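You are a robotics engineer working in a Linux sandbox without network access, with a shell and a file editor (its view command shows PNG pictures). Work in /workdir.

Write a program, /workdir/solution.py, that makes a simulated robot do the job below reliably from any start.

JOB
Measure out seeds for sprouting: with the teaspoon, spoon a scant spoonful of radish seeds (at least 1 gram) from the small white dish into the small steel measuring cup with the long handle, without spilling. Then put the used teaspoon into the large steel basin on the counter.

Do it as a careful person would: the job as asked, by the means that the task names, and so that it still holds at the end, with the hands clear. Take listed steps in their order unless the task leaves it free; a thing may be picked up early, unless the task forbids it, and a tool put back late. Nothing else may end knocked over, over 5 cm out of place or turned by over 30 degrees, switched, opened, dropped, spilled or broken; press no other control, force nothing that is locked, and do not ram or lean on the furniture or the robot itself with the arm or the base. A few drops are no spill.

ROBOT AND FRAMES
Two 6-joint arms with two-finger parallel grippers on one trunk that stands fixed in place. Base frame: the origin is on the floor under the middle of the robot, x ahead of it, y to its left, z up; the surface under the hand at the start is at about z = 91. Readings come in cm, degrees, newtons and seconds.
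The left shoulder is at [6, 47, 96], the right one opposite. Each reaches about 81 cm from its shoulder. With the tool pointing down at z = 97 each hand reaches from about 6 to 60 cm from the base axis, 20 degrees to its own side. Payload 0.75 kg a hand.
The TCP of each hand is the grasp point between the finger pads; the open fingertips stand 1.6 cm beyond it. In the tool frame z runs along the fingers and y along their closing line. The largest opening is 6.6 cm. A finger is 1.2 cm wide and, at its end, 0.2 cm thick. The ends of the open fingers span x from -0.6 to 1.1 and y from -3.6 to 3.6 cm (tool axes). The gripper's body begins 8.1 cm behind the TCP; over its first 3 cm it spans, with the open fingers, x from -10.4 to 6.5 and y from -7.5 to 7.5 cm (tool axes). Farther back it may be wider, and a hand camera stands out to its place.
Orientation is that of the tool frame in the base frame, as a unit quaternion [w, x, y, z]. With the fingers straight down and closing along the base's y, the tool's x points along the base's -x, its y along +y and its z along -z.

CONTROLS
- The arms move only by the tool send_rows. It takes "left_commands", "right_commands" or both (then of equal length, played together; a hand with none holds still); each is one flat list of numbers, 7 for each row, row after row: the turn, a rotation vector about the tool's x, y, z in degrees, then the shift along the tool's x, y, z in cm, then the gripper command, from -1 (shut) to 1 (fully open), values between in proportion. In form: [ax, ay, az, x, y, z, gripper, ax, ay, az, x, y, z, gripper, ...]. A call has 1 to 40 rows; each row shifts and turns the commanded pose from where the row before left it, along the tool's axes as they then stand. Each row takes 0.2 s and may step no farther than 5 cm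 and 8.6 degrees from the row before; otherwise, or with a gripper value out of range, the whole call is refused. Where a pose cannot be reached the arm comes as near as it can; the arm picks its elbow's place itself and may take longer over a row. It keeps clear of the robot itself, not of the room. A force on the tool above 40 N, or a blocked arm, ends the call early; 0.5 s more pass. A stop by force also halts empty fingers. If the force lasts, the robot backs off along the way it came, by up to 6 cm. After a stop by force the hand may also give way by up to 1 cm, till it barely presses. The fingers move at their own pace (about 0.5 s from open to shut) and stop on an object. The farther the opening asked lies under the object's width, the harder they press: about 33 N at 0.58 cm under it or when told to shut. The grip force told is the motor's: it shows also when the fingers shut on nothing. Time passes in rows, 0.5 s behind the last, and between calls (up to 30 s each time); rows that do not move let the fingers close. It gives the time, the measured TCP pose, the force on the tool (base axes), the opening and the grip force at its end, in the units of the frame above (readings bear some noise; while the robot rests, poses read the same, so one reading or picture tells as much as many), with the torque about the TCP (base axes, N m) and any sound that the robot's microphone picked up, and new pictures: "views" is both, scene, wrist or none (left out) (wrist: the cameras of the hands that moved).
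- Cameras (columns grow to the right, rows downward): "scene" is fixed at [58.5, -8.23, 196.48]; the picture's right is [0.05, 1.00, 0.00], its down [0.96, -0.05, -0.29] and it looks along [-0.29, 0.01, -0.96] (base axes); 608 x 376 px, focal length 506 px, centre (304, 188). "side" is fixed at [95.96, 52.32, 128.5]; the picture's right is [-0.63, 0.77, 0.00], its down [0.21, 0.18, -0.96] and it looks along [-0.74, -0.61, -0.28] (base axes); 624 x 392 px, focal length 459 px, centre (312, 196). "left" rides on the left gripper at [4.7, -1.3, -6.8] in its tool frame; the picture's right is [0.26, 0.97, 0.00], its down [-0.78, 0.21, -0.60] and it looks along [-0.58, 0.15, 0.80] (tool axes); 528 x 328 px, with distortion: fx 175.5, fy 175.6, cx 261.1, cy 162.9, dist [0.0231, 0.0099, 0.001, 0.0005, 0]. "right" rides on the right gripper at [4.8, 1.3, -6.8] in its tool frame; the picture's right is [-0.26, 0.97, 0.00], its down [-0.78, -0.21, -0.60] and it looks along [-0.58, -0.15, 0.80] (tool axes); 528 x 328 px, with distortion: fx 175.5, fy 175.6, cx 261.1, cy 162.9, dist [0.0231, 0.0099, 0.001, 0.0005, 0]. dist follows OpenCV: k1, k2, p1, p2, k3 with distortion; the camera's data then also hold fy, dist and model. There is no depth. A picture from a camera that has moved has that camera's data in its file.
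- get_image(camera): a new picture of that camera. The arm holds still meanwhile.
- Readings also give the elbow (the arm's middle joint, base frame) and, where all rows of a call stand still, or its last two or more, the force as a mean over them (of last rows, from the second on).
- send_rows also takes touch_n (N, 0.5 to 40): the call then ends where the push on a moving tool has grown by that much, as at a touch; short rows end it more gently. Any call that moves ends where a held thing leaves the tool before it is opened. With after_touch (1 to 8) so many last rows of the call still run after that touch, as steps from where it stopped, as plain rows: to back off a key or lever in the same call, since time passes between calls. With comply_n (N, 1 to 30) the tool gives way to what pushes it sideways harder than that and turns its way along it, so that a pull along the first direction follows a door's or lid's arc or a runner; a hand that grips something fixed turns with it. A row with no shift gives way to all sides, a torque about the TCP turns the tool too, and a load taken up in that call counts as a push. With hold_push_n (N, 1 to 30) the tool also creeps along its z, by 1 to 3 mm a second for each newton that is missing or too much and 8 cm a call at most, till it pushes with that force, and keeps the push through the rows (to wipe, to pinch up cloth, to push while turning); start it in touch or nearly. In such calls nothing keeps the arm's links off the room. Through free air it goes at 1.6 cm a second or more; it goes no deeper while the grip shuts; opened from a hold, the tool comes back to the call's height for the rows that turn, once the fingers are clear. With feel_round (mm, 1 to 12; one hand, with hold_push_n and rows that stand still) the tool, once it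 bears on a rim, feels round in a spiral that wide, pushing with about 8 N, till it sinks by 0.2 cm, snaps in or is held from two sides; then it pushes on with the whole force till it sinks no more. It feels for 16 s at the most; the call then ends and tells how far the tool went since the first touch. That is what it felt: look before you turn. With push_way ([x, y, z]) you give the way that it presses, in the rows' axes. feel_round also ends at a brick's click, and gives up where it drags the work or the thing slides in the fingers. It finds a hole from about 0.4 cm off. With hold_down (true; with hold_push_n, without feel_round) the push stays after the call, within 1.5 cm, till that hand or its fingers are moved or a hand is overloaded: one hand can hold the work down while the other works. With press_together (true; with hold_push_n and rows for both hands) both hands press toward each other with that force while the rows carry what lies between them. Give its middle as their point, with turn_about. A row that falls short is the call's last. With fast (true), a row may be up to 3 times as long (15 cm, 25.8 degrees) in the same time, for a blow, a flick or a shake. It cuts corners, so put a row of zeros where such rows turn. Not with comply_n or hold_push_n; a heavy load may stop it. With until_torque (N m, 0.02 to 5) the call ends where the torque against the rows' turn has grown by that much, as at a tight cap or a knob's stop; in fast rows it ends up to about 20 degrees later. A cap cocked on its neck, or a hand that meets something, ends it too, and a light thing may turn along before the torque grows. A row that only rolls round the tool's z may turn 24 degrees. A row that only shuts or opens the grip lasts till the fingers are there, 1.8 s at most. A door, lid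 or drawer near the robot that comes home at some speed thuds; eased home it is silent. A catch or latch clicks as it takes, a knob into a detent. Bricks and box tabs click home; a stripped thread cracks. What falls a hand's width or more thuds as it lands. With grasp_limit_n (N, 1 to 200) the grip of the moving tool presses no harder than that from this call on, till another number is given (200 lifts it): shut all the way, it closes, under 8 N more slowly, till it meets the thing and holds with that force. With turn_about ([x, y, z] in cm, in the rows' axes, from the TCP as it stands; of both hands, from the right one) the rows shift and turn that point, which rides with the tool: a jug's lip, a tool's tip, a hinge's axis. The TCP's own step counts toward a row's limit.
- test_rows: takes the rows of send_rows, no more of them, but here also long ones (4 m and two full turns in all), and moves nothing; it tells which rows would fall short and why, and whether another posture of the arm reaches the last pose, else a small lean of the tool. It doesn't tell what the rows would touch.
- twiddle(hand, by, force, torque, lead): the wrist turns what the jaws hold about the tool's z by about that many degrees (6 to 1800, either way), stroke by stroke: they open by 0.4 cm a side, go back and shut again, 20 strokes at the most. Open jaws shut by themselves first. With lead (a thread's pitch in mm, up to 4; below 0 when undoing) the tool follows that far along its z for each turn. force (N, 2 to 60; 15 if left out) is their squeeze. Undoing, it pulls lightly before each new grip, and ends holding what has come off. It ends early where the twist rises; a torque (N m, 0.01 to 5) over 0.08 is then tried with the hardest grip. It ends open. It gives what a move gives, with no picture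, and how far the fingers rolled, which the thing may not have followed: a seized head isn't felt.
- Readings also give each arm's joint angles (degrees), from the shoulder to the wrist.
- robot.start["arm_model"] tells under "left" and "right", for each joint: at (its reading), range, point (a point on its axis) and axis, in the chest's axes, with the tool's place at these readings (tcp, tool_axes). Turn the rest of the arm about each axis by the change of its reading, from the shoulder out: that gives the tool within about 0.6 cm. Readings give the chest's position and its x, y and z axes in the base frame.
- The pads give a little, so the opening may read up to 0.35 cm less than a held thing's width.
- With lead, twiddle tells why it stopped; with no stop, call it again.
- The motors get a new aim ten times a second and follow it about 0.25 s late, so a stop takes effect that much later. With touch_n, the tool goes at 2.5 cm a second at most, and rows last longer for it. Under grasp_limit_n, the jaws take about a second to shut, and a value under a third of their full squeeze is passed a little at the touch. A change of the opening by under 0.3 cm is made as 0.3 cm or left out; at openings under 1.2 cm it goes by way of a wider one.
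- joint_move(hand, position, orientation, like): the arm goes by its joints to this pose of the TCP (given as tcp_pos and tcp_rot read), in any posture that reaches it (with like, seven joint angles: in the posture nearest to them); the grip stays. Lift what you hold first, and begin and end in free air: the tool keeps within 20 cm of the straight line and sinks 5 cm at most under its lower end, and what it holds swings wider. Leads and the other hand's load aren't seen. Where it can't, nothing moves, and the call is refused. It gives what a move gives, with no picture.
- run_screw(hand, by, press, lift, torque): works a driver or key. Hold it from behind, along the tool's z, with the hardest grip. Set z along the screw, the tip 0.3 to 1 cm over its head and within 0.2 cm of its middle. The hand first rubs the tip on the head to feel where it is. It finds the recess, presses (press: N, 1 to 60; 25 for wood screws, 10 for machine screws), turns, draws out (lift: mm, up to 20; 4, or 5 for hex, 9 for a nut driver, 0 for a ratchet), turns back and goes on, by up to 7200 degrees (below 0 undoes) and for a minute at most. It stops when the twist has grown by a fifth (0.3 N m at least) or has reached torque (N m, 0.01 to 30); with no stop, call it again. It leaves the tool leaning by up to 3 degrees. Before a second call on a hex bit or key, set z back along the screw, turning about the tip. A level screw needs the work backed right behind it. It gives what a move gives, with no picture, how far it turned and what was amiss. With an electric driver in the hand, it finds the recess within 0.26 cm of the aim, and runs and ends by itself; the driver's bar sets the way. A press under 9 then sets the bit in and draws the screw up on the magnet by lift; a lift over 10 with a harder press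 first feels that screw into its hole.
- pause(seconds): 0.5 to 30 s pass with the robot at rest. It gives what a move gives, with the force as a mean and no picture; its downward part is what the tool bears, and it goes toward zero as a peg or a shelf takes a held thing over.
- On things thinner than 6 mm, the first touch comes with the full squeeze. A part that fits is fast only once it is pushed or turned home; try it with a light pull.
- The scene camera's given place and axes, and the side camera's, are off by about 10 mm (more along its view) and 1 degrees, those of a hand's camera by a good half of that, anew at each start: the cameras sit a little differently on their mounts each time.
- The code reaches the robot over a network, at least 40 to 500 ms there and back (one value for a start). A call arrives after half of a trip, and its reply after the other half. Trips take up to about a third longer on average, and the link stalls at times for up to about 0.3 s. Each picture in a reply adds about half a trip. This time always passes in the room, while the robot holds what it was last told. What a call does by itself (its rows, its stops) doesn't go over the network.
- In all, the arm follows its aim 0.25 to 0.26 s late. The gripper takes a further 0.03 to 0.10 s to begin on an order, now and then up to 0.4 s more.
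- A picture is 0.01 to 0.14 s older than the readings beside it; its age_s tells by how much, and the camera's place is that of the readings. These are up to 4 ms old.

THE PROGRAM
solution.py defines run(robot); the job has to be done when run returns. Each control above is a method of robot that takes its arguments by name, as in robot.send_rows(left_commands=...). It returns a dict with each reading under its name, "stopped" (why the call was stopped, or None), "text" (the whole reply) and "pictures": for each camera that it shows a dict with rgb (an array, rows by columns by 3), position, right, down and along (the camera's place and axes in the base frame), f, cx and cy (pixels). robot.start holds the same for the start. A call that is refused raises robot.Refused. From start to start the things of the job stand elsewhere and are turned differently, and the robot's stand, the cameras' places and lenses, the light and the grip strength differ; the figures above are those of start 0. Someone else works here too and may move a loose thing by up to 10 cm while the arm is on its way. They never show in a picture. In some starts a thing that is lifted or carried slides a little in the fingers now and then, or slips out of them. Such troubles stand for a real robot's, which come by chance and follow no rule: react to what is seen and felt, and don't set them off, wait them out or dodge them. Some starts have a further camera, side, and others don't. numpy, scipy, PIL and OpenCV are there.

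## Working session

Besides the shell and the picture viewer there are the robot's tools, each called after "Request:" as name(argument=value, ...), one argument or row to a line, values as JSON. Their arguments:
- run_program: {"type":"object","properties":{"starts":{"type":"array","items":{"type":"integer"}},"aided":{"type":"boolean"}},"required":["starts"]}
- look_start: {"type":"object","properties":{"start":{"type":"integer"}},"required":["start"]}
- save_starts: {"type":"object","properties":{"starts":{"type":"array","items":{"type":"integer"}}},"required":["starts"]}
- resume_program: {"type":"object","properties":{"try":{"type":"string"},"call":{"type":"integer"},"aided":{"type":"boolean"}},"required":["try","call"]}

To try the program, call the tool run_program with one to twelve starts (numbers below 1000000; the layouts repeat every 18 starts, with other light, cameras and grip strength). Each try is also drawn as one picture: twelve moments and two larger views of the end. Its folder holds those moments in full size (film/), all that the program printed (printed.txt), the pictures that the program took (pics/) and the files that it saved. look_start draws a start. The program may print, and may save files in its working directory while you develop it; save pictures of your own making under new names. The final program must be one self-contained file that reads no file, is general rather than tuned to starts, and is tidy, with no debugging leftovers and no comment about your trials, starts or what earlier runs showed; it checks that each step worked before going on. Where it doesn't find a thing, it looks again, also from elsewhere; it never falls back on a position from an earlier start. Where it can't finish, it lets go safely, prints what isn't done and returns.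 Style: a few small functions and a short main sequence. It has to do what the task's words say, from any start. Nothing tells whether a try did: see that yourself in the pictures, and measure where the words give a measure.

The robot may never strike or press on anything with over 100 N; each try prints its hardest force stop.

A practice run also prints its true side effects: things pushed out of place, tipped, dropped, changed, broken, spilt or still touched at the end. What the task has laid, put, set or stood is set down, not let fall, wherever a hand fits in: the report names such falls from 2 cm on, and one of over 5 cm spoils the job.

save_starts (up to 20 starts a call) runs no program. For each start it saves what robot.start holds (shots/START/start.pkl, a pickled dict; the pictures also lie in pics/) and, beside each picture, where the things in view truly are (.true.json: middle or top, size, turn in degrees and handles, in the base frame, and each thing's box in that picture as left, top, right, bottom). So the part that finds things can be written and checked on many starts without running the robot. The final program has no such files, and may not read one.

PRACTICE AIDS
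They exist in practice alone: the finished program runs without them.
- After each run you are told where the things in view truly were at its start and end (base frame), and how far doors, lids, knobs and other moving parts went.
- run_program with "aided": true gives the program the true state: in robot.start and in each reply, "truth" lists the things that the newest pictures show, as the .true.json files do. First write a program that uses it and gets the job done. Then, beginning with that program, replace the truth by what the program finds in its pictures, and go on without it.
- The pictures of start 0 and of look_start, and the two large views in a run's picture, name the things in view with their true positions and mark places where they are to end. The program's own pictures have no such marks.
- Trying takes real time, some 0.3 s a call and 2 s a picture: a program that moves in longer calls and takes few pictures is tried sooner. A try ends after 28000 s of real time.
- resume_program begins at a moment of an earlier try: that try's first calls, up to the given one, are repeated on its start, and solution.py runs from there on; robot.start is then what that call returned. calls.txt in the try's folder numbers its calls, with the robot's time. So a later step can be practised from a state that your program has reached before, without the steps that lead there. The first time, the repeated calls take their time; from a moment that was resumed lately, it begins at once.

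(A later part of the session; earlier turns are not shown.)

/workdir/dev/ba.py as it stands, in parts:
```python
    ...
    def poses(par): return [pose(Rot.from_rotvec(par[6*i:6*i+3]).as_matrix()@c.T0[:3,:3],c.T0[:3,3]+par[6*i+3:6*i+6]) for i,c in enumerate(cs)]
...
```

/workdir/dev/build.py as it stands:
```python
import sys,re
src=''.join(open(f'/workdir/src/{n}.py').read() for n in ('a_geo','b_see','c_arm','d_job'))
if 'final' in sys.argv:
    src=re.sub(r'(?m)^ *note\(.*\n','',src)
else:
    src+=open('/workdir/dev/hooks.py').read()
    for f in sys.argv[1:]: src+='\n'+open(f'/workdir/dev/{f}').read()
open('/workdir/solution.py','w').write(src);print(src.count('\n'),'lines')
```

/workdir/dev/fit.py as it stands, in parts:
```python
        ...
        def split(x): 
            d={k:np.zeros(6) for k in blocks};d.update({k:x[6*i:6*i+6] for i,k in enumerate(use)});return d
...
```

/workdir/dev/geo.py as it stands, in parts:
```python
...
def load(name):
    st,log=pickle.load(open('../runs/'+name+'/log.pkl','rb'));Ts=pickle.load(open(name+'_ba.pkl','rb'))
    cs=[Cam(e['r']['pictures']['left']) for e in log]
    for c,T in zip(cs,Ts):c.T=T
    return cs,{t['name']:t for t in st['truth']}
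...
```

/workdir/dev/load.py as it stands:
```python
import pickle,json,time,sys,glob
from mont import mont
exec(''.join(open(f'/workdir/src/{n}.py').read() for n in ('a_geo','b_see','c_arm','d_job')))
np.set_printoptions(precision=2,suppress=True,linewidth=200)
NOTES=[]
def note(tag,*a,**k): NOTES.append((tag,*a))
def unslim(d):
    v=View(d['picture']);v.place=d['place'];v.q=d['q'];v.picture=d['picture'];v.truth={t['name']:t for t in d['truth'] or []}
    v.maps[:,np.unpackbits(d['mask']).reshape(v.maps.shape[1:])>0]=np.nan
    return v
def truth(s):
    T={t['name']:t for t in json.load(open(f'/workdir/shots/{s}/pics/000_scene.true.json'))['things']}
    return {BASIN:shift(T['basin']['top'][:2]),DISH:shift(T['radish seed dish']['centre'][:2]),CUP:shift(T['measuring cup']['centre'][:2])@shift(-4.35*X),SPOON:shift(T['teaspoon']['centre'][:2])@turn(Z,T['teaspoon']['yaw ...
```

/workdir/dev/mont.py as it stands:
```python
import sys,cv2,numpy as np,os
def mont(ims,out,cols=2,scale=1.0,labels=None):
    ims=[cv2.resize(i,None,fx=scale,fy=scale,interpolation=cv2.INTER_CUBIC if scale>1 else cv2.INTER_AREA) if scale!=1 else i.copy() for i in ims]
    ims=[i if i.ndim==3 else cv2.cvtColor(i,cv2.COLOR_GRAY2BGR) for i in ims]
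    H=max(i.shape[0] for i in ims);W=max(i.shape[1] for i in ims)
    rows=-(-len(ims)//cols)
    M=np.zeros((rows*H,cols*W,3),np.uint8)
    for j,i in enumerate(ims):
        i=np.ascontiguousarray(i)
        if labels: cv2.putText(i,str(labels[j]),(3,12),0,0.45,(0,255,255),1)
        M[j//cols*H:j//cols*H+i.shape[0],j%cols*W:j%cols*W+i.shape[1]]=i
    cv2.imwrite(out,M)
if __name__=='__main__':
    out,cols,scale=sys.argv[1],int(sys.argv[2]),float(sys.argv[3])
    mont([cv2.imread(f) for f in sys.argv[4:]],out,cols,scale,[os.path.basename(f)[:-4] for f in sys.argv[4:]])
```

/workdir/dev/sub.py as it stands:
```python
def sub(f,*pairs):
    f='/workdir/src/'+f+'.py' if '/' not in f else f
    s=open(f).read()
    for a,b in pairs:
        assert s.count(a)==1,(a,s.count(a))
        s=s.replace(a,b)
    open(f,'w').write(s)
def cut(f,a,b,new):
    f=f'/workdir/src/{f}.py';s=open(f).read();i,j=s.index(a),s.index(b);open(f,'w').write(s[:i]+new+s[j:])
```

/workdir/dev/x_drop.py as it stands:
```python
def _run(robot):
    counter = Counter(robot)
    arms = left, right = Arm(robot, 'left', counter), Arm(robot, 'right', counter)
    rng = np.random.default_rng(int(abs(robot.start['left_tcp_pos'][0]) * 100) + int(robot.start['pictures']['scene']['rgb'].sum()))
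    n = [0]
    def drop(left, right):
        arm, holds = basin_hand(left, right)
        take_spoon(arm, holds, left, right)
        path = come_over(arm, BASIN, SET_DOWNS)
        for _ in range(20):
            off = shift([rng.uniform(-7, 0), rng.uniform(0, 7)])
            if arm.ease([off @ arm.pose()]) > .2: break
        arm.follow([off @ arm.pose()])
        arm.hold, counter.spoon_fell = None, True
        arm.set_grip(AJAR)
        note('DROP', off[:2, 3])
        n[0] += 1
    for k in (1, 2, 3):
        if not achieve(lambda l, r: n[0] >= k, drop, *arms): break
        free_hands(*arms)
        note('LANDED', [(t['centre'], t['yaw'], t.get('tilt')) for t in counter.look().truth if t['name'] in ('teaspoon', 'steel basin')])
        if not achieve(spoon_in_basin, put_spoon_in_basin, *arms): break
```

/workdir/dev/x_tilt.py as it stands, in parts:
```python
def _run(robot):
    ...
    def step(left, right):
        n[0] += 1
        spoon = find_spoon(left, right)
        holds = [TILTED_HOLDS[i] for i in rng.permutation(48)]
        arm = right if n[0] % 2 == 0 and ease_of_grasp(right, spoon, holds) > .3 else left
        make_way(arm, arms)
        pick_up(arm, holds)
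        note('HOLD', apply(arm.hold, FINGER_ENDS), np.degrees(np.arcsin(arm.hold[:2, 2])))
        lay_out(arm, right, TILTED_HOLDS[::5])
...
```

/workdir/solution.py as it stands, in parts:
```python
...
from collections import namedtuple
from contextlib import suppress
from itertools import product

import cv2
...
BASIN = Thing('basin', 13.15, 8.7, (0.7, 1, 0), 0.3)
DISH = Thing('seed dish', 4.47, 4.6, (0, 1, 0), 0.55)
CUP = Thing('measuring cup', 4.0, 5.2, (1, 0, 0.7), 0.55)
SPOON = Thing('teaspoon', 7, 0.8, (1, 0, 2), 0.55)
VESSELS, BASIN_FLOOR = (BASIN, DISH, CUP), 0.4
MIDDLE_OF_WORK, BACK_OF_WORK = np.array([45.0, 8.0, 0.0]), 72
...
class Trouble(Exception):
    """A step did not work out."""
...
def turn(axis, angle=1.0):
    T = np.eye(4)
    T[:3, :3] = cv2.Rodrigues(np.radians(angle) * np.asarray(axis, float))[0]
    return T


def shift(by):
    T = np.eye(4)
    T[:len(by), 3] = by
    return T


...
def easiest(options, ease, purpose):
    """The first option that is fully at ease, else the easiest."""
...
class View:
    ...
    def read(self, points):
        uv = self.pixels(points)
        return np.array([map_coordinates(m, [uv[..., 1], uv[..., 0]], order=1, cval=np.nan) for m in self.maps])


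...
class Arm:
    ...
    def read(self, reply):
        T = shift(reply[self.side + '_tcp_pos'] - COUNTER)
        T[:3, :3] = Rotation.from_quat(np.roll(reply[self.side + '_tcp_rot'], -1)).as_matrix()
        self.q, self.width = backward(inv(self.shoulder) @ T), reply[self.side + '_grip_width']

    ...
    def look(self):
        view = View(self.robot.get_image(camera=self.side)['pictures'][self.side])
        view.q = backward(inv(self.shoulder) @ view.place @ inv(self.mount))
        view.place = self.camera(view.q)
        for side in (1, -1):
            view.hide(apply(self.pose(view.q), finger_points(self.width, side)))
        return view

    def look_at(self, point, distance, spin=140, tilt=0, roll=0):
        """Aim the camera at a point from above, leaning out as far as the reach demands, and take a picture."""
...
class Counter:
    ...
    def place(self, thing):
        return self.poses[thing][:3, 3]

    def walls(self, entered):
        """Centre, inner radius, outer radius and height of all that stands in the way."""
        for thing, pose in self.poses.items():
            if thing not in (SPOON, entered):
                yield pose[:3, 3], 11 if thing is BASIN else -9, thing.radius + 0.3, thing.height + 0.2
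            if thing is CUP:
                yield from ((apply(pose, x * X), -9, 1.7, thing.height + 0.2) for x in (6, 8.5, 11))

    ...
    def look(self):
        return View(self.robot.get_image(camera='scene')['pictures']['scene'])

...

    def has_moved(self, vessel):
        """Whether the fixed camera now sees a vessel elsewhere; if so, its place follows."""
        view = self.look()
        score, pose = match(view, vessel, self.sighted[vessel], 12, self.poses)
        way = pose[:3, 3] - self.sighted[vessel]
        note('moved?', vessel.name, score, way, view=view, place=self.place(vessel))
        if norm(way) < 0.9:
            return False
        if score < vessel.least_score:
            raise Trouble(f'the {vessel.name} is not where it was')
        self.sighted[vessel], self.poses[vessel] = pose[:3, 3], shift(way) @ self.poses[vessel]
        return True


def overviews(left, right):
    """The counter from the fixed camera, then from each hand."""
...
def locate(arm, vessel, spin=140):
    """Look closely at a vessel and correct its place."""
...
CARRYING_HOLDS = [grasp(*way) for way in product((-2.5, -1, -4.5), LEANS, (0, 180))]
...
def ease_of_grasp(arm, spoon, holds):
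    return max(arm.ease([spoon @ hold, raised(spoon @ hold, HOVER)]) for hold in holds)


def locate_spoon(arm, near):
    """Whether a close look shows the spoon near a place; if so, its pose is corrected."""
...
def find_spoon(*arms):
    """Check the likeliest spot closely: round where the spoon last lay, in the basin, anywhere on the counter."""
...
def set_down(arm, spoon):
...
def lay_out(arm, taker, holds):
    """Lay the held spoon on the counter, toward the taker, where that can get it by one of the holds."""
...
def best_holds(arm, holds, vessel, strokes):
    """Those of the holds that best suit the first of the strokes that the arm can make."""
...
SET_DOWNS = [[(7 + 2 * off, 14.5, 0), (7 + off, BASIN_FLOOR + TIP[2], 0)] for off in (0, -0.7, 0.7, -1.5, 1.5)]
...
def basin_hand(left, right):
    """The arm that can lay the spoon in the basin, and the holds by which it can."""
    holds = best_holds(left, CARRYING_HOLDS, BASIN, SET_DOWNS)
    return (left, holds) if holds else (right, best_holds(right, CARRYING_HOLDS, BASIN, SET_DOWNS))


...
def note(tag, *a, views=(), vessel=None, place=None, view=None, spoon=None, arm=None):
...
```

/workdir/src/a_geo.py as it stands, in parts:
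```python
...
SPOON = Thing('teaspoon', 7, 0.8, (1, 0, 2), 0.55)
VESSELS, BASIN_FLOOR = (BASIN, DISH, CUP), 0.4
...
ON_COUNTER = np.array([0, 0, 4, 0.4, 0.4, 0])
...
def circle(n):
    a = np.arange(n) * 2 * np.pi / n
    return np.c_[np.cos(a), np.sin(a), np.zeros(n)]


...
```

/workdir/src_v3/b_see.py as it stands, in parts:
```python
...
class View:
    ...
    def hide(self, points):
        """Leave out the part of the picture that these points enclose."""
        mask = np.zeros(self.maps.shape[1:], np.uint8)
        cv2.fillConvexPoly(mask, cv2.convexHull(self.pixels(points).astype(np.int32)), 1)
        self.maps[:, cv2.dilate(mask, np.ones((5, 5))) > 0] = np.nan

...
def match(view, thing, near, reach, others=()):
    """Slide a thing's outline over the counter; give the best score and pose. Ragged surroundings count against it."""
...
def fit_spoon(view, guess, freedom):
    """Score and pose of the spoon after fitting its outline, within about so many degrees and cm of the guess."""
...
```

```bash
cd /workdir/dev && cat > t_seek.py <<'E'
from load import *
from copy import deepcopy
from multiprocessing import Pool
def seek(v,P,near,reach):
    if norm(near[:2]-P['basin'][:2])<9:
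        near,reach=P['basin']+.4*Z,4;v.maps[0]=np.log(0.02+cv2.GaussianBlur(abs(cv2.Laplacian(v.maps[1],-1)),(0,0),1))
    else:
        for V in VESSELS:
            rim=circle(24)*(V.radius+.4);v.hide(P[V.name]+np.vstack([.7*rim,rim+V.height*Z]))
    s,p=match(v,SPOON,near,reach);f,q=fit_spoon(v,p,ON_COUNTER);return s,f,q
def one(f):
    L=pickle.load(open(f,'rb'));P={};out=[];inb=0;cnt={}
    for e in L:
        if e['tag']=='survey': P[e['a'][0]]=np.r_[e['a'][2],0]
        if not e['view'] or len(P)<3: continue
        t={t['name']:t for t in e['view']['truth'] or []}.get('teaspoon')
        if t: inb=norm(t['centre'][:2]-P['basin'][:2])<9
        cam='wrist' if 'dist' in e['view']['picture'] else 'scene';jobs=[]
        if e['tag']=='spoon':
            b=e['spoon'][2,3]>.2
            if b or inb or e['a'][1]>.6: jobs=[(f"close {'basin' if b else 'counter'} {b==inb}",P['basin'] if b else e['spoon'][:3,3],9)]
        if e['tag']=='sought' and e['a'][0]==14: jobs=[(f'{cam} counter {not inb}',e['spoon'][:3,3],12),(f'{cam} basin {bool(inb)}',P['basin'],4)]
        if e['tag']=='laid?': jobs=[(f'{cam} basin {bool(inb)}',P['basin'],4)]
        for k,near,reach in jobs:
            cnt[k]=cnt.get(k,0)+1
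            if cnt[k]>(40 if 'close' in k else 6): continue
            s,g,q=seek(unslim(e['view']),P,near,reach);out.append((k,round(float(s),2),round(float(g),2),f.split('/')[2],e['n'],norm((q-e['spoon'])[:2,3]) if e['spoon'] is not None else 0))
    return out
if __name__=='__main__':
    R=sum(Pool(2).map(one,sorted(glob.glob('../runs/04[01]*/log.pkl')+glob.glob('../runs/03[78]*/log.pkl')),1),[])
    for k in sorted({r[0] for r in R}):
        r=[x for x in R if x[0]==k];sg=1 if 'True' in k else -1
        print(k,len(r),'match',[x[1] for x in sorted(r,key=lambda x:sg*x[1])[:8]],'fit',[x[2] for x in sorted(r,key=lambda x:sg*x[2])[:8]],[x[3:5] for x in sorted(r,key=lambda x:sg*x[2])[:2]])
    print(sorted(round(float(x[5]),2) for x in R if x[0]=='close counter True')[-6:])
E
time OMP_NUM_THREADS=1 python3 t_seek.py
```

```text
close basin True 97 match [0.47, 0.48, 0.49, 0.5, 0.5, 0.51, 0.52, 0.53] fit [0.47, 0.53, 0.53, 0.54, 0.54, 0.56, 0.57, 0.61] [('041_start13', 155), ('041_start0', 128)]
close counter False 180 match [0.69, 0.68, 0.67, 0.61, 0.53, 0.51, 0.51, 0.51] fit [0.83, 0.81, 0.81, 0.77, 0.58, 0.52, 0.48, 0.44] [('041_start4', 54), ('041_start13', 54)]
close counter True 262 match [0.57, 0.58, 0.58, 0.59, 0.59, 0.59, 0.59, 0.6] fit [0.66, 0.67, 0.67, 0.68, 0.68, 0.69, 0.69, 0.7] [('038_start12', 68), ('037_start3', 60)]
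scene basin False 126 match [0.29, 0.28, 0.26, 0.26, 0.26, 0.26, 0.26, 0.26] fit [0.25, 0.22, 0.22, 0.21, 0.21, 0.21, 0.21, 0.21] [('037_start7', 76), ('037_start6', 41)]
scene basin True 54 match [0.64, 0.64, 0.64, 0.65, 0.65, 0.65, 0.65, 0.66] fit [0.51, 0.62, 0.63, 0.64, 0.66, 0.67, 0.67, 0.67] [('037_start10', 107), ('038_start28', 97)]
scene counter False 30 match [0.39, 0.33, 0.32, 0.32, 0.32, 0.32, 0.29, 0.29] fit [0.38, 0.37, 0.34, 0.33, 0.32, 0.32, 0.32, 0.3] [('041_start25', 40), ('041_start25', 53)]
scene counter True 113 match [0.37, 0.37, 0.37, 0.39, 0.42, 0.42, 0.44, 0.47] fit [0.32, 0.35, 0.36, 0.36, 0.37, 0.48, 0.48, 0.51] [('037_start4', 12), ('038_start9', 29)]
wrist basin False 3 match [0.23, 0.21, 0.14] fit [0.21, 0.21, 0.17] [('037_start4', 17), ('038_start2', 43)]
wrist basin True 30 match [0.0, 0.0, 0.0, 0.0, 0.0, 0.0, 0.17, 0.19] fit [-0.0, -0.0, -0.0, -0.0, -0.0, 0.01, 0.11, 0.12] [('041_start0', 76), ('041_start11', 109)]
wrist counter False 30 match [0.38, 0.38, 0.36, 0.36, 0.36, 0.34, 0.34, 0.33] fit [0.33, 0.33, 0.33, 0.32, 0.32, 0.31, 0.29, 0.28] [('041_start0', 71), ('041_start0', 109)]
wrist counter True 3 match [0.29, 0.73, 0.73] fit [0.23, 0.63, 0.7] [('038_start2', 43), ('037_start4', 17)]
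[0.11, 0.13, 0.14, 0.15, 0.2, 0.55]
real	1m59.504s
user	3m46.845s
sys	0m2.109s
```

```bash
cd /workdir/dev && sed -i "s/b=e\['spoon'\]\[2,3\]>.2/b=e['spoon'][2,3]>.2 or norm(e['spoon'][:2,3]-P['basin'][:2])<9/; s#glob.glob('../runs/04\[01\]\*/log.pkl')+glob.glob('../runs/03\[78\]\*/log.pkl')#glob.glob('../runs/041*/log.pkl')#" t_seek.py && OMP_NUM_THREADS=1 python3 t_seek.py | grep close; sed -n '/^def locate_spoon/,/^def spoon_paths/p;/^def basin_hand/,$p' ../src/d_job.py
```

```text
close basin True 102 match [0.43, 0.47, 0.48, 0.49, 0.5, 0.5, 0.51, 0.52] fit [0.47, 0.53, 0.53, 0.54, 0.54, 0.56, 0.57, 0.58] [('041_start13', 155), ('041_start0', 128)]
close counter False 178 match [0.53, 0.51, 0.51, 0.51, 0.5, 0.5, 0.49, 0.48] fit [0.52, 0.48, 0.44, 0.44, 0.43, 0.43, 0.43, 0.42] [('041_start13', 206), ('041_start25', 285)]
close counter True 31 match [0.62, 0.62, 0.64, 0.65, 0.66, 0.66, 0.67, 0.67] fit [0.69, 0.71, 0.73, 0.76, 0.76, 0.76, 0.77, 0.77] [('041_start4', 21), ('041_start11', 31)]
def locate_spoon(arm, near):
    """Whether a close look shows the spoon near a place; if so, its pose is corrected."""
    view = arm.look_at(near, 19)
    score, spoon = fit_spoon(view, match(view, SPOON, near, 9)[1], ON_COUNTER)
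    note('spoon', arm.side, score, spoon[:3, 3], bearing(spoon[:, 0]), view=view, spoon=spoon)
    if score > SPOON.least_score:
        arm.counter.poses[SPOON] = spoon
    return score > SPOON.least_score


def find_spoon(*arms):
    """Check the likeliest spot closely: round where the spoon last lay, in the basin, anywhere on the counter."""
    counter = arms[0].counter
    areas = [(counter.place(SPOON) * [1, 1, 0], 14, counter.poses), (counter.place(BASIN) + BASIN_FLOOR * Z, 4, ()),
             (MIDDLE_OF_WORK, 30, counter.poses)]
    for view in overviews(*arms):
        for near, reach, others in areas:
            score, spoon = match(view, SPOON, near, reach, others)
            note('sought', reach, score, spoon[:2, 3], bearing(spoon[:, 0]), view=view, spoon=spoon)
            nearer = min(arms, key=lambda arm: norm((arm.shoulder - spoon)[:3, 3]))
            if score > 0.32 and locate_spoon(nearer, spoon[:3, 3]):
                return counter.poses[SPOON]
            nearer.rest()
    raise Trouble('cannot find the teaspoon')


def hover_over_spoon(arm, holds):
    """Bring the open fingers above the spoon, looking twice if it seems gone by then; give the hold to take."""
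    spoon = arm.counter.poses[SPOON]
    hold = easiest(holds, lambda hold: ease_of_grasp(arm, spoon, [hold]), 'grasp the teaspoon')
    for _ in range(2):
        if not locate_spoon(arm, spoon[:3, 3]) or norm((arm.counter.poses[SPOON] - spoon) * [7, 0, 0, 1]) > 2.5:
            raise Trouble('the teaspoon is not where it was')
        arm.grip = AJAR
        arm.settle(arm.above(arm.counter.poses[SPOON] @ hold))
        if fit_spoon(arm.look(), arm.counter.poses[SPOON], ON_COUNTER / 2)[0] > 0.45:
            break
        note('hover again')
    return hold


def pick_up(arm, holds):
    hold = hover_over_spoon(arm, holds)
    spoon = arm.counter.poses[SPOON]
    arm.touch_down(spoon @ hold)
    if (arm.pose() - spoon @ hold)[2, 3] > 0.8:
        raise Trouble('something keeps the fingers from the teaspoon')
    arm.set_grip(SHUT)
    measured, width = inv(spoon) @ arm.pose(), arm.width
    if abs(width - 2 * np.interp(apply(measured, FINGER_ENDS)[0], *HANDLE[:, :2].T)) > 0.27:
        arm.set_grip(AJAR)
        raise Trouble("the fingers missed the teaspoon's handle")
    arm.hold = shift((measured - hold)[:3, 3] * [1, 0, 1]) @ hold @ turn(Y, rotvec(inv(hold) @ measured)[1])
    note('grasped', arm.side, arm.width, (measured - hold)[:3, 3], rotvec(measured @ inv(hold)), arm=arm)
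    arm.follow([arm.above(arm.pose(), HOVER + 0.5)])
    note('lifted', arm.width, arm=arm)
    if abs(arm.width - width) > 0.035:
        set_down(arm, spoon)
        raise Trouble('the teaspoon turned in the fingers')


def set_down(arm, spoon):
    arm.travel(arm.above(spoon @ arm.hold))
    note('over', arm.width, arm=arm)
    arm.touch_down(spoon @ arm.hold)
    note('down', arm.width, (arm.pose() - spoon @ arm.hold)[:3, 3], arm=arm)
    arm.hold, arm.counter.poses[SPOON], arm.counter.spoon_fell = None, spoon, False
    arm.follow([arm.above(arm.pose(), PRESS)], cm=0.2)
    note('eased', arm.pose()[2, 3], arm=arm)
    arm.set_grip(AJAR)
    arm.follow([arm.above(arm.pose())])


def lay_out(arm, taker, holds):
    """Lay the held spoon on the counter, toward the taker, where that can get it by one of the holds."""
    def ease(spoon):
        room = arm.counter.room_for(spoon)
        if room > 0:
            room = min(room, ease_of_grasp(arm, spoon, [arm.hold]))
        return min(room, ease_of_grasp(taker, spoon, holds)) if room > 0 else 0

    toward = arm.pose() + (taker.shoulder - arm.shoulder) / 2
    spots = product(arm.counter.front + np.arange(2, 24, 1.5), np.arange(-14, 24, 1.5), range(-180, 180, 15))
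    spoons = sorted((shift([x, y]) @ turn(Z, yaw) for x, y, yaw in spots), key=lambda s: norm(s @ arm.hold - toward))
    set_down(arm, easiest(spoons, ease, 'lay the teaspoon out'))


def take_spoon(arm, holds, *arms):
    """Get the spoon into this hand by one of the holds; if it lies badly for that, either arm first lays it out."""
    if not holds:
        raise Trouble('the vessel is out of reach')
    spoon = find_spoon(*arms)
    if ease_of_grasp(arm, spoon, holds) < 0.25:
        cramped = all(ease_of_grasp(helper, spoon, CARRYING_HOLDS) < 0.25 for helper in arms)
        ways = CRAMPED_HOLDS if cramped else CARRYING_HOLDS
        helper = max(arms, key=lambda helper: ease_of_grasp(helper, spoon, ways))
        make_way(helper, arms)
        pick_up(helper, ways)
        lay_out(helper, arm, holds)
    make_way(arm, arms)
    pick_up(arm, holds)


def make_way(worker, arms):
    for arm in set(arms) - {worker}:
        arm.rest()


def spoon_paths(arm, vessel, strokes, rolls=(0,)):
def basin_hand(left, right):
    """The arm that can lay the spoon in the basin, and the holds by which it can."""
    holds = best_holds(left, CARRYING_HOLDS, BASIN, SET_DOWNS)
    return (left, holds) if holds else (right, best_holds(right, CARRYING_HOLDS, BASIN, SET_DOWNS))


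def seeds_in_cup(left, right):
    """A gram of seeds still lies scattered; where they hide a good patch of the cup's floor, there are more."""
    view, floor = locate(left, CUP), grid(0.3 * Z, 31, 0.1)
    light = np.exp(view.read(floor + left.counter.place(CUP))[1] / 1.5) - 40
    light = cv2.GaussianBlur(light, (0, 0), 1.5)[norm(floor, axis=-1) < 3.1]
    note('seeds', 0.01 * np.sum(light < 0.4 * np.nanmedian(light)), np.isnan(light).sum())
    return 0.01 * np.sum(light < 0.4 * np.nanmedian(light)) > 1.8


def measure_out_seeds(left, right):
    if len(left.counter.furrows) >= 4:
        raise Trouble('too few seeds show in the measuring cup')
    taker, holds = basin_hand(left, right)
    locate(left, DISH)
    take_spoon(left, best_holds(left, SCOOPING_HOLDS, DISH, SCOOPS[1:]), left, right)
    scoop(left)
    tip_out(left, CUP)
    lay_out(left, taker, holds)


def spoon_in_basin(left, right):
    """Whether the spoon was set down in the basin, not let fall, and still shows there."""
    counter = left.counter
    if counter.spoon_fell or norm(counter.place(SPOON) - counter.place(BASIN)) > BASIN.radius:
        return False
    note('laid?', match(view := counter.look(), SPOON, counter.place(BASIN), 4)[0], view=view)
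    return match(counter.look(), SPOON, counter.place(BASIN), 4)[0] > 0.23


def put_spoon_in_basin(left, right):
    arm, holds = basin_hand(left, right)
    take_spoon(arm, holds, left, right)
    set_down(arm, come_over(arm, BASIN, SET_DOWNS)[-1])


def free_hands(left, right):
    """Lift both hands out of the way; a held spoon is laid down, after its seeds have gone back into the dish."""
    for arm in (left, right):
        arm.withdraw()
        if arm.loaded:
            with suppress(Trouble):
                tip_out(arm, DISH)
        if arm.hold is not None:
            lay_out(arm, arm, [arm.hold])
        arm.rest()


def achieve(goal, step, left, right):
    """Repeat a step until its goal shows as reached; each try begins with empty hands and a fresh look."""
    for _ in range(18):
        try:
            free_hands(left, right)
            left.counter.find_vessels(overviews(left, right))
            right.calibrate(BASIN)
            left.calibrate(DISH)
            if goal(left, right):
                return True
            step(left, right)
        except (Trouble, left.robot.Refused) as trouble:
            print(f'Setback: {trouble}.')
            note('TROUBLE', str(trouble), left.width, right.width)
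    return False


def run(robot):
    counter = Counter(robot)
    arms = Arm(robot, 'left', counter), Arm(robot, 'right', counter)
    if not achieve(seeds_in_cup, measure_out_seeds, *arms):
        print('Not done: the seeds are not measured out, and the teaspoon is not in the basin.')
    elif not achieve(spoon_in_basin, put_spoon_in_basin, *arms):
        print('Not done: the teaspoon is not in the basin.')
    with suppress(Trouble, robot.Refused):
        free_hands(*arms)
```

```bash
cd /workdir/dev && python3 - <<'E'
from sub import *
sub('a_geo',("(1, 0, 2), 0.55)","(1, 0, 2), 0.53)"),("from contextlib import suppress\n","from contextlib import suppress\nfrom copy import deepcopy\n"))
sub('d_job',
("""    def has_moved(self, vessel):
""",'''    def seek_spoon(self, view, near, reach):
        """Score and pose of the spoon near a place on the counter, or on the basin's floor if the place is that high.

        On the counter the vessels are left out, as rims look like handles. On steel, fine detail stands in for grey."""
        view = deepcopy(view)
        if near[2] > BASIN_FLOOR / 2:
            near, reach = self.basin_floor(), 4.5
            view.maps[0] = np.log(0.02 + cv2.GaussianBlur(abs(cv2.Laplacian(view.maps[1], -1)), (0, 0), 1))
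        else:
            for vessel in VESSELS:
                rim = circle(24) * (vessel.radius + 0.4)
                view.hide(self.place(vessel) + np.vstack([0.7 * rim, rim + vessel.height * Z]))
        return fit_spoon(view, match(view, SPOON, near, reach)[1], ON_COUNTER)

    def has_moved(self, vessel):
'''),
("""    def walls(self, entered):
""","""    def basin_floor(self):
        return self.place(BASIN) + BASIN_FLOOR * Z

    def walls(self, entered):
"""),
("""    view = arm.look_at(near, 19)
    score, spoon = fit_spoon(view, match(view, SPOON, near, 9)[1], ON_COUNTER)
""","""    view = arm.look_at(near, 19)
    score, spoon = arm.counter.seek_spoon(view, near, 9)
"""),
("""    areas = [(counter.place(SPOON) * [1, 1, 0], 14, counter.poses), (counter.place(BASIN) + BASIN_FLOOR * Z, 4, ()),
             (MIDDLE_OF_WORK, 30, counter.poses)]
    for view in overviews(*arms):
        for near, reach, others in areas:
            score, spoon = match(view, SPOON, near, reach, others)
""","""    areas = (counter.basin_floor(), 0), (counter.place(SPOON) * [1, 1, 0], 14), (MIDDLE_OF_WORK, 30)
    for view in overviews(*arms):
        for near, reach in areas:
            score, spoon = counter.seek_spoon(view, near, reach)
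"""),
("round where the spoon last lay, in the basin, anywhere on the counter","in the basin, round where the spoon last lay, anywhere on the counter"),
("""            if score > 0.32 and locate_spoon(nearer, spoon[:3, 3]):
                return counter.poses[SPOON]
""","""            if score > 0.3 and locate_spoon(nearer, spoon[:3, 3]):
                return
"""),
("""    if not holds:
        raise Trouble('the vessel is out of reach')
    spoon = find_spoon(*arms)
""","""    if not holds:
        raise Trouble('the vessel is out of reach')
    spoon = arm.counter.poses[SPOON]
"""),
('''    """The arm that can lay the spoon in the basin, and the holds by which it can."""
    holds = best_holds(left, CARRYING_HOLDS, BASIN, SET_DOWNS)
    return (left, holds) if holds else (right, best_holds(right, CARRYING_HOLDS, BASIN, SET_DOWNS))
''','''    """An arm and its holds for laying the spoon in the basin; if possible, such as suit the spoon as it lies."""
    def ease(option):
        arm, holds = option
        return 0.1 + 3.6 * ease_of_grasp(arm, arm.counter.poses[SPOON], holds) if holds else 0

    options = ((arm, best_holds(arm, CARRYING_HOLDS, BASIN, SET_DOWNS)) for arm in (left, right))
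    return easiest(options, ease, 'reach into the basin')
'''),
("""    taker, holds = basin_hand(left, right)
    locate(left, DISH)
""","""    locate(left, DISH)
    find_spoon(left, right)
    taker, holds = basin_hand(left, right)
"""),
("""    if counter.spoon_fell or norm(counter.place(SPOON) - counter.place(BASIN)) > BASIN.radius:
        return False
    note('laid?', match(view := counter.look(), SPOON, counter.place(BASIN), 4)[0], view=view)
    return match(counter.look(), SPOON, counter.place(BASIN), 4)[0] > 0.23
""","""    note('laid?', counter.seek_spoon(view := counter.look(), counter.basin_floor(), 0)[0], view=view)
    return not counter.spoon_fell and counter.seek_spoon(counter.look(), counter.basin_floor(), 0)[0] > 0.38
"""),
("""    arm, holds = basin_hand(left, right)
    take_spoon""","""    find_spoon(left, right)
    arm, holds = basin_hand(left, right)
    take_spoon"""),
("""            lay_out(arm, arm, [arm.hold])
""","""            set_down(arm, arm.counter.poses[SPOON])
"""),
("a held spoon is laid down, after","a held spoon is put back, after"))
E
python3 - <<'E'
s=open('x_drop.py').read()
s=s.replace("        arm, holds = basin_hand(left, right)\n","        find_spoon(left, right)\n        arm, holds = basin_hand(left, right)\n").replace("off = shift([rng.uniform(-7, 0), rng.uniform(0, 7)])","off = shift([rng.uniform(-7, 0), rng.uniform(0, 7)]) @ shift(counter.place(BASIN)) @ turn(Z, rng.uniform(-50, 50)) @ shift(-counter.place(BASIN))")
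open('x_drop.py','w').write(s)
E
cd .. && python3 dev/build.py x_drop.py && sed -i 's/for _ in range(18):/for _ in range(5):/' solution.py
```

```text
939 lines
```

Request:
run_program(
  starts=[0,4,25,11,13,17],
  aided=true,
)

```text
start 0: the program ran to its end; ended at 450 s after 256 calls; force stops 0; side effects: teaspoon was dropped, not set down; teaspoon was let fall 12 cm into its place; picture: runs/042_start0/film.png
truly, at the start (base frame, cm): teaspoon middle [30.3, 8.4, 91.7], turned 60.0 degrees; radish seed dish middle [43.9, 13.3, 93.3], turned -117.0 degrees; measuring cup middle [52.2, 28.0, 93.6], turned 0.0 degrees; basin top [44.4, -14.9, 91.4], turned 1.0 degrees; kitchen scale tare button middle [56.8, -47.1, 92.9], slid to -0.0 (shut 0.0, open 0.2); steel basin middle [44.4, -14.9, 95.4], turned 1.0 degrees; kitchen scale middle [65.0, -41.0, 91.9], turned -86.0 degrees; seed cupboard drawer middle [47.8, -31.4, 78.0], slid to 0.0 (shut 0.0, open 47.5)
truly, at the end (base frame, cm): teaspoon middle [44.9, -14.4, 92.1], turned 42.0 degrees; radish seed dish middle [43.9, 13.3, 93.3], turned -117.0 degrees; measuring cup middle [52.2, 28.0, 93.6], turned 0.0 degrees; basin top [45.3, -14.4, 91.4], turned -1.0 degrees; kitchen scale tare button middle [56.8, -47.1, 92.9], slid to -0.0 (shut 0.0, open 0.2); steel basin middle [45.3, -14.4, 95.4], turned -1.0 degrees; kitchen scale middle [65.0, -41.0, 91.9], turned -86.0 degrees; rag middle [66.8, 33.2, 91.5], its own corners [[52.5, 40.9, 91.1], [62.4, 19.5, 91.1], [77.5, 23.9, 92.4], [58.6, 38.1, 91.4]], 61% lying open
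truly, parts that move: kitchen scale tare button slides from 0 (shut) to 2 (open) mm: -0 at the start, -0 to -0 on the way, -0 at the end; seed cupboard drawer slides from 0 (shut) to 475 (open) mm: 0 at the start, 0 to 0 on the way, 0 at the end

start 4: the program ran to its end; ended at 669 s after 334 calls; force stops 0; side effects: teaspoon was dropped, not set down; teaspoon was let fall 13 cm into its place; picture: runs/042_start4/film.png
truly, at the start (base frame, cm): teaspoon middle [38.1, 6.0, 91.7], turned -60.0 degrees; radish seed dish middle [50.6, 8.6, 93.3], turned -71.0 degrees; measuring cup middle [57.2, 28.0, 93.6], turned 0.0 degrees; basin top [49.0, -18.0, 91.4], turned -90.0 degrees; kitchen scale tare button middle [61.8, -47.1, 92.9], slid to -0.0 (shut 0.0, open 0.2); steel basin middle [49.0, -18.0, 95.4], turned -90.0 degrees
truly, at the end (base frame, cm): teaspoon middle [50.9, -18.1, 92.1], turned 14.0 degrees; radish seed dish middle [50.6, 8.6, 93.3], turned -71.0 degrees; measuring cup middle [57.2, 28.0, 93.6], turned 0.0 degrees; basin top [50.5, -18.0, 91.4], turned -92.0 degrees; kitchen scale tare button middle [61.8, -47.1, 92.9], slid to -0.0 (shut 0.0, open 0.2); steel basin middle [50.5, -18.0, 95.4], turned -92.0 degrees; seed cupboard drawer middle [52.8, -31.4, 78.0], slid to 0.0 (shut 0.0, open 47.5)
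truly, parts that move: kitchen scale tare button slides from 0 (shut) to 2 (open) mm: -0 at the start, -0 to -0 on the way, -0 at the end; seed cupboard drawer slides from 0 (shut) to 475 (open) mm: 0 at the start, 0 to 0 on the way, 0 at the end
Setback: the teaspoon is not where it was.
Setback: the teaspoon turned in the fingers.

start 25: the program ran to its end; ended at 657 s after 339 calls; force stops 0; side effects: teaspoon was dropped, not set down; teaspoon was let fall 13 cm into its place; picture: runs/042_start25/film.png
truly, at the start (base frame, cm): teaspoon middle [39.3, 16.2, 91.7], turned -36.0 degrees; radish seed dish middle [54.0, 23.7, 93.3], turned 5.0 degrees; measuring cup middle [57.2, 38.0, 93.6], turned 0.0 degrees; basin top [51.2, -5.5, 91.4], turned -174.0 degrees; kitchen scale tare button middle [61.8, -37.1, 92.9], slid to -0.0 (shut 0.0, open 0.2)
truly, at the end (base frame, cm): teaspoon middle [51.1, -5.7, 92.1], turned -127.0 degrees; radish seed dish middle [54.0, 23.7, 93.3], turned 5.0 degrees; measuring cup middle [57.2, 38.0, 93.6], turned 0.0 degrees; basin top [51.4, -5.8, 91.4], turned -175.0 degrees; kitchen scale tare button middle [61.8, -37.1, 92.9], slid to -0.0 (shut 0.0, open 0.2)
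truly, parts that move: kitchen scale tare button slides from 0 (shut) to 2 (open) mm: -0 at the start, -0 to -0 on the way, -0 at the end; seed cupboard drawer slides from 0 (shut) to 475 (open) mm: 0 at the start, 0 to 0 on the way, 0 at the end

start 11: the program ran to its end; ended at 786 s after 282 calls; force stops 0; side effects: teaspoon was dropped, not set down; teaspoon was let fall 13 cm into its place; picture: runs/042_start11/film.png
truly, at the start (base frame, cm): teaspoon middle [32.0, 7.0, 91.7], turned -21.0 degrees; radish seed dish middle [48.0, 8.6, 93.3], turned -155.0 degrees; measuring cup middle [52.2, 33.0, 93.6], turned 0.0 degrees; basin top [35.5, -14.1, 91.4], turned -89.0 degrees; kitchen scale tare button middle [56.8, -42.1, 92.9], slid to -0.0 (shut 0.0, open 0.2); steel basin middle [35.5, -14.1, 95.4], turned -89.0 degrees; kitchen scale middle [65.0, -36.0, 91.9], turned -86.0 degrees
truly, at the end (base frame, cm): teaspoon middle [30.5, -13.2, 92.1], turned 82.0 degrees; radish seed dish middle [48.0, 8.6, 93.3], turned -155.0 degrees; measuring cup middle [52.2, 33.0, 93.6], turned 0.0 degrees; basin top [36.1, -13.6, 91.4], turned -89.0 degrees; kitchen scale tare button middle [56.8, -42.1, 92.9], slid to -0.0 (shut 0.0, open 0.2); steel basin middle [36.1, -13.6, 95.4], turned -89.0 degrees; kitchen scale middle [65.0, -36.0, 91.9], turned -86.0 degrees; rag middle [66.8, 38.2, 91.5], its own corners [[52.5, 45.9, 91.1], [62.4, 24.5, 91.1], [77.5, 28.9, 92.4], [58.6, 43.1, 91.4]], 61% lying open
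truly, parts that move: kitchen scale tare button slides from 0 (shut) to 2 (open) mm: -0 at the start, -0 to -0 on the way, -0 at the end; seed cupboard drawer slides from 0 (shut) to 475 (open) mm: 0 at the start, 0 to 0 on the way, 0 at the end; right crockery cupboard door turns from 0 (shut) to 108 (open) degrees: 0 at the start, 0 to 0 on the way, 0 at the end; dial turns from 0 (shut) to 355 (open) degrees: 0 at the start, 0 to 0 on the way, 0 at the end
Setback: cannot find the teaspoon.
Setback: cannot find the teaspoon.
Setback: cannot find the teaspoon.
Setback: cannot find the teaspoon.
Setback: cannot find the teaspoon.

start 13: the program ran to its end; ended at 893 s after 386 calls; force stops 0; side effects: teaspoon was dropped, not set down; teaspoon was let fall 13 cm into its place; picture: runs/042_start13/film.png
truly, at the start (base frame, cm): teaspoon middle [33.6, 10.0, 91.7], turned -176.0 degrees; radish seed dish middle [47.4, 14.2, 93.3], turned 103.0 degrees; measuring cup middle [52.2, 33.0, 93.6], turned 0.0 degrees; basin top [44.0, -13.0, 91.4], turned -90.0 degrees; kitchen scale tare button middle [56.8, -42.1, 92.9], slid to -0.0 (shut 0.0, open 0.2); steel basin middle [44.0, -13.0, 95.4], turned -90.0 degrees; kitchen scale middle [65.0, -36.0, 91.9], turned -86.0 degrees
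truly, at the end (base frame, cm): teaspoon middle [44.7, -12.3, 92.1], turned 24.0 degrees; radish seed dish middle [47.4, 14.2, 93.3], turned 103.0 degrees; measuring cup middle [52.2, 33.0, 93.6], turned 0.0 degrees; basin top [44.5, -12.4, 91.4], turned -92.0 degrees; steel basin middle [44.5, -12.4, 95.4], turned -92.0 degrees; kitchen scale middle [65.0, -36.0, 91.9], turned -86.0 degrees; rag middle [66.8, 38.2, 91.5], its own corners [[52.5, 45.9, 91.1], [62.4, 24.5, 91.1], [77.5, 28.9, 92.4], [58.6, 43.1, 91.4]], 61% lying open; seed cupboard drawer middle [47.8, -26.4, 78.0], slid to 0.0 (shut 0.0, open 47.5)
truly, parts that move: kitchen scale tare button slides from 0 (shut) to 2 (open) mm: -0 at the start, -0 to -0 on the way, -0 at the end; seed cupboard drawer slides from 0 (shut) to 475 (open) mm: 0 at the start, 0 to 0 on the way, 0 at the end; right crockery cupboard door turns from 0 (shut) to 108 (open) degrees: 0 at the start, 0 to 0 on the way, 0 at the end
Setback: no way to lay the teaspoon out.
Setback: no way to lay the teaspoon out.
Setback: no way to lay the teaspoon out.
Setback: no way to lay the teaspoon out.
Setback: no way to lay the teaspoon out.

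start 17: the program ran to its end; ended at 634 s after 251 calls; force stops 0; side effects: teaspoon was dropped, not set down; teaspoon was let fall 6 cm into its place; picture: runs/042_start17/film.png
truly, at the start (base frame, cm): teaspoon middle [49.5, 12.0, 91.7], turned -7.0 degrees; radish seed dish middle [53.3, 20.7, 93.3], turned -91.0 degrees; measuring cup middle [57.2, 38.0, 93.6], turned 0.0 degrees; basin top [40.7, -6.2, 91.4], turned 84.0 degrees; kitchen scale tare button middle [61.8, -37.1, 92.9], slid to -0.0 (shut 0.0, open 0.2); steel basin middle [40.7, -6.2, 95.4], turned 84.0 degrees
truly, at the end (base frame, cm): teaspoon middle [36.2, -2.7, 92.1], turned 70.0 degrees; radish seed dish middle [53.3, 20.7, 93.3], turned -91.0 degrees; measuring cup middle [57.2, 38.0, 93.6], turned 0.0 degrees; basin top [41.8, -5.8, 91.4], turned 83.0 degrees; kitchen scale tare button middle [61.8, -37.1, 92.9], slid to -0.0 (shut 0.0, open 0.2)
truly, parts that move: kitchen scale tare button slides from 0 (shut) to 2 (open) mm: -0 at the start, -0 to -0 on the way, -0 at the end; seed cupboard drawer slides from 0 (shut) to 475 (open) mm: 0 at the start, 0 to 0 on the way, 0 at the end; right crockery cupboard door turns from 0 (shut) to 108 (open) degrees: 0 at the start, 0 to 0 on the way, 0 at the end
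Setback: no way to lay the teaspoon out.
Setback: the teaspoon turned in the fingers.
Setback: the fingers missed the teaspoon's handle.
Setback: cannot find the teaspoon.
Setback: cannot find the teaspoon.
Setback: cannot find the teaspoon.
```

```bash
cd /workdir/dev && for s in 0 4 25 11 13 17; do echo -n "$s: "; grep -E ' (TROUBLE|down|DROP) ' ../runs/042_start$s/notes.txt | awk '{printf "%s ",$3}'; echo; done; cat > t_reach.py <<'E'
from load import *
from multiprocessing import Pool
def one(f):
    L=pickle.load(open(f,'rb'));out=[];inb=0;cnt={}
    for e in L:
        if e['tag']=='survey' and e['a'][0]=='basin': B=np.r_[e['a'][2],.4]
        if not e['view']: continue
        t={t['name']:t for t in e['view']['truth'] or []}.get('teaspoon')
        if t: inb=norm(t['centre'][:2]-B[:2])<9;c=t['centre']
        cam='wrist' if 'dist' in e['view']['picture'] else 'scene'
        if e['tag']=='laid?' or e['tag']=='spoon' and e['spoon'][2,3]>.2:
            k=(cam,bool(inb));kk=(k,tuple(np.round(c)));cnt[kk]=cnt.get(kk,0)+1
            if cnt[kk]>1: continue
            v=unslim(e['view']);v.maps[0]=np.log(0.02+cv2.GaussianBlur(abs(cv2.Laplacian(v.maps[1],-1)),(0,0),1))
            r=[fit_spoon(v,match(v,SPOON,B,R)[1],ON_COUNTER) for R in (4.5,6,7)]
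            out.append((k,[x[0] for x in r],[norm(x[1][:2,3]-c[:2])>3.5 for x in r]))
    return out
if __name__=='__main__':
    R=sum(Pool(2).map(one,sorted(glob.glob('../runs/04[12]*/log.pkl')+glob.glob('../runs/03[78]*/log.pkl')),1),[])
    for k in sorted({r[0] for r in R}):
        s=np.sort([r[1] for r in R if r[0]==k],0);print(k,len(s),(s[:4] if k[1] else s[-4:]).T.tolist().__repr__() and np.round((s[:4] if k[1] else s[-4:]).T,2).tolist(),np.sum([r[2] for r in R if r[0]==k],0))
E
OMP_NUM_THREADS=1 python3 t_reach.py
```

```text
0: down DROP down DROP down DROP down 
4: TROUBLE down DROP down DROP down TROUBLE down DROP down down 
25: down DROP down down DROP down down DROP down down 
11: down DROP down DROP TROUBLE TROUBLE TROUBLE TROUBLE TROUBLE 
13: down DROP TROUBLE down TROUBLE down DROP TROUBLE down TROUBLE down TROUBLE down down DROP down 
17: down DROP TROUBLE down down TROUBLE TROUBLE TROUBLE TROUBLE TROUBLE 
('scene', False) 17 [[0.21, 0.21, 0.22, 0.22], [0.28, 0.29, 0.29, 0.39], [0.44, 0.45, 0.49, 0.51]] [17 17 17]
('scene', True) 53 [[0.45, 0.51, 0.54, 0.61], [0.51, 0.54, 0.61, 0.62], [0.51, 0.54, 0.61, 0.62]] [1 1 1]
('wrist', True) 36 [[0.26, 0.34, 0.59, 0.61], [0.59, 0.61, 0.62, 0.65], [0.59, 0.61, 0.62, 0.65]] [1 0 0]
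```

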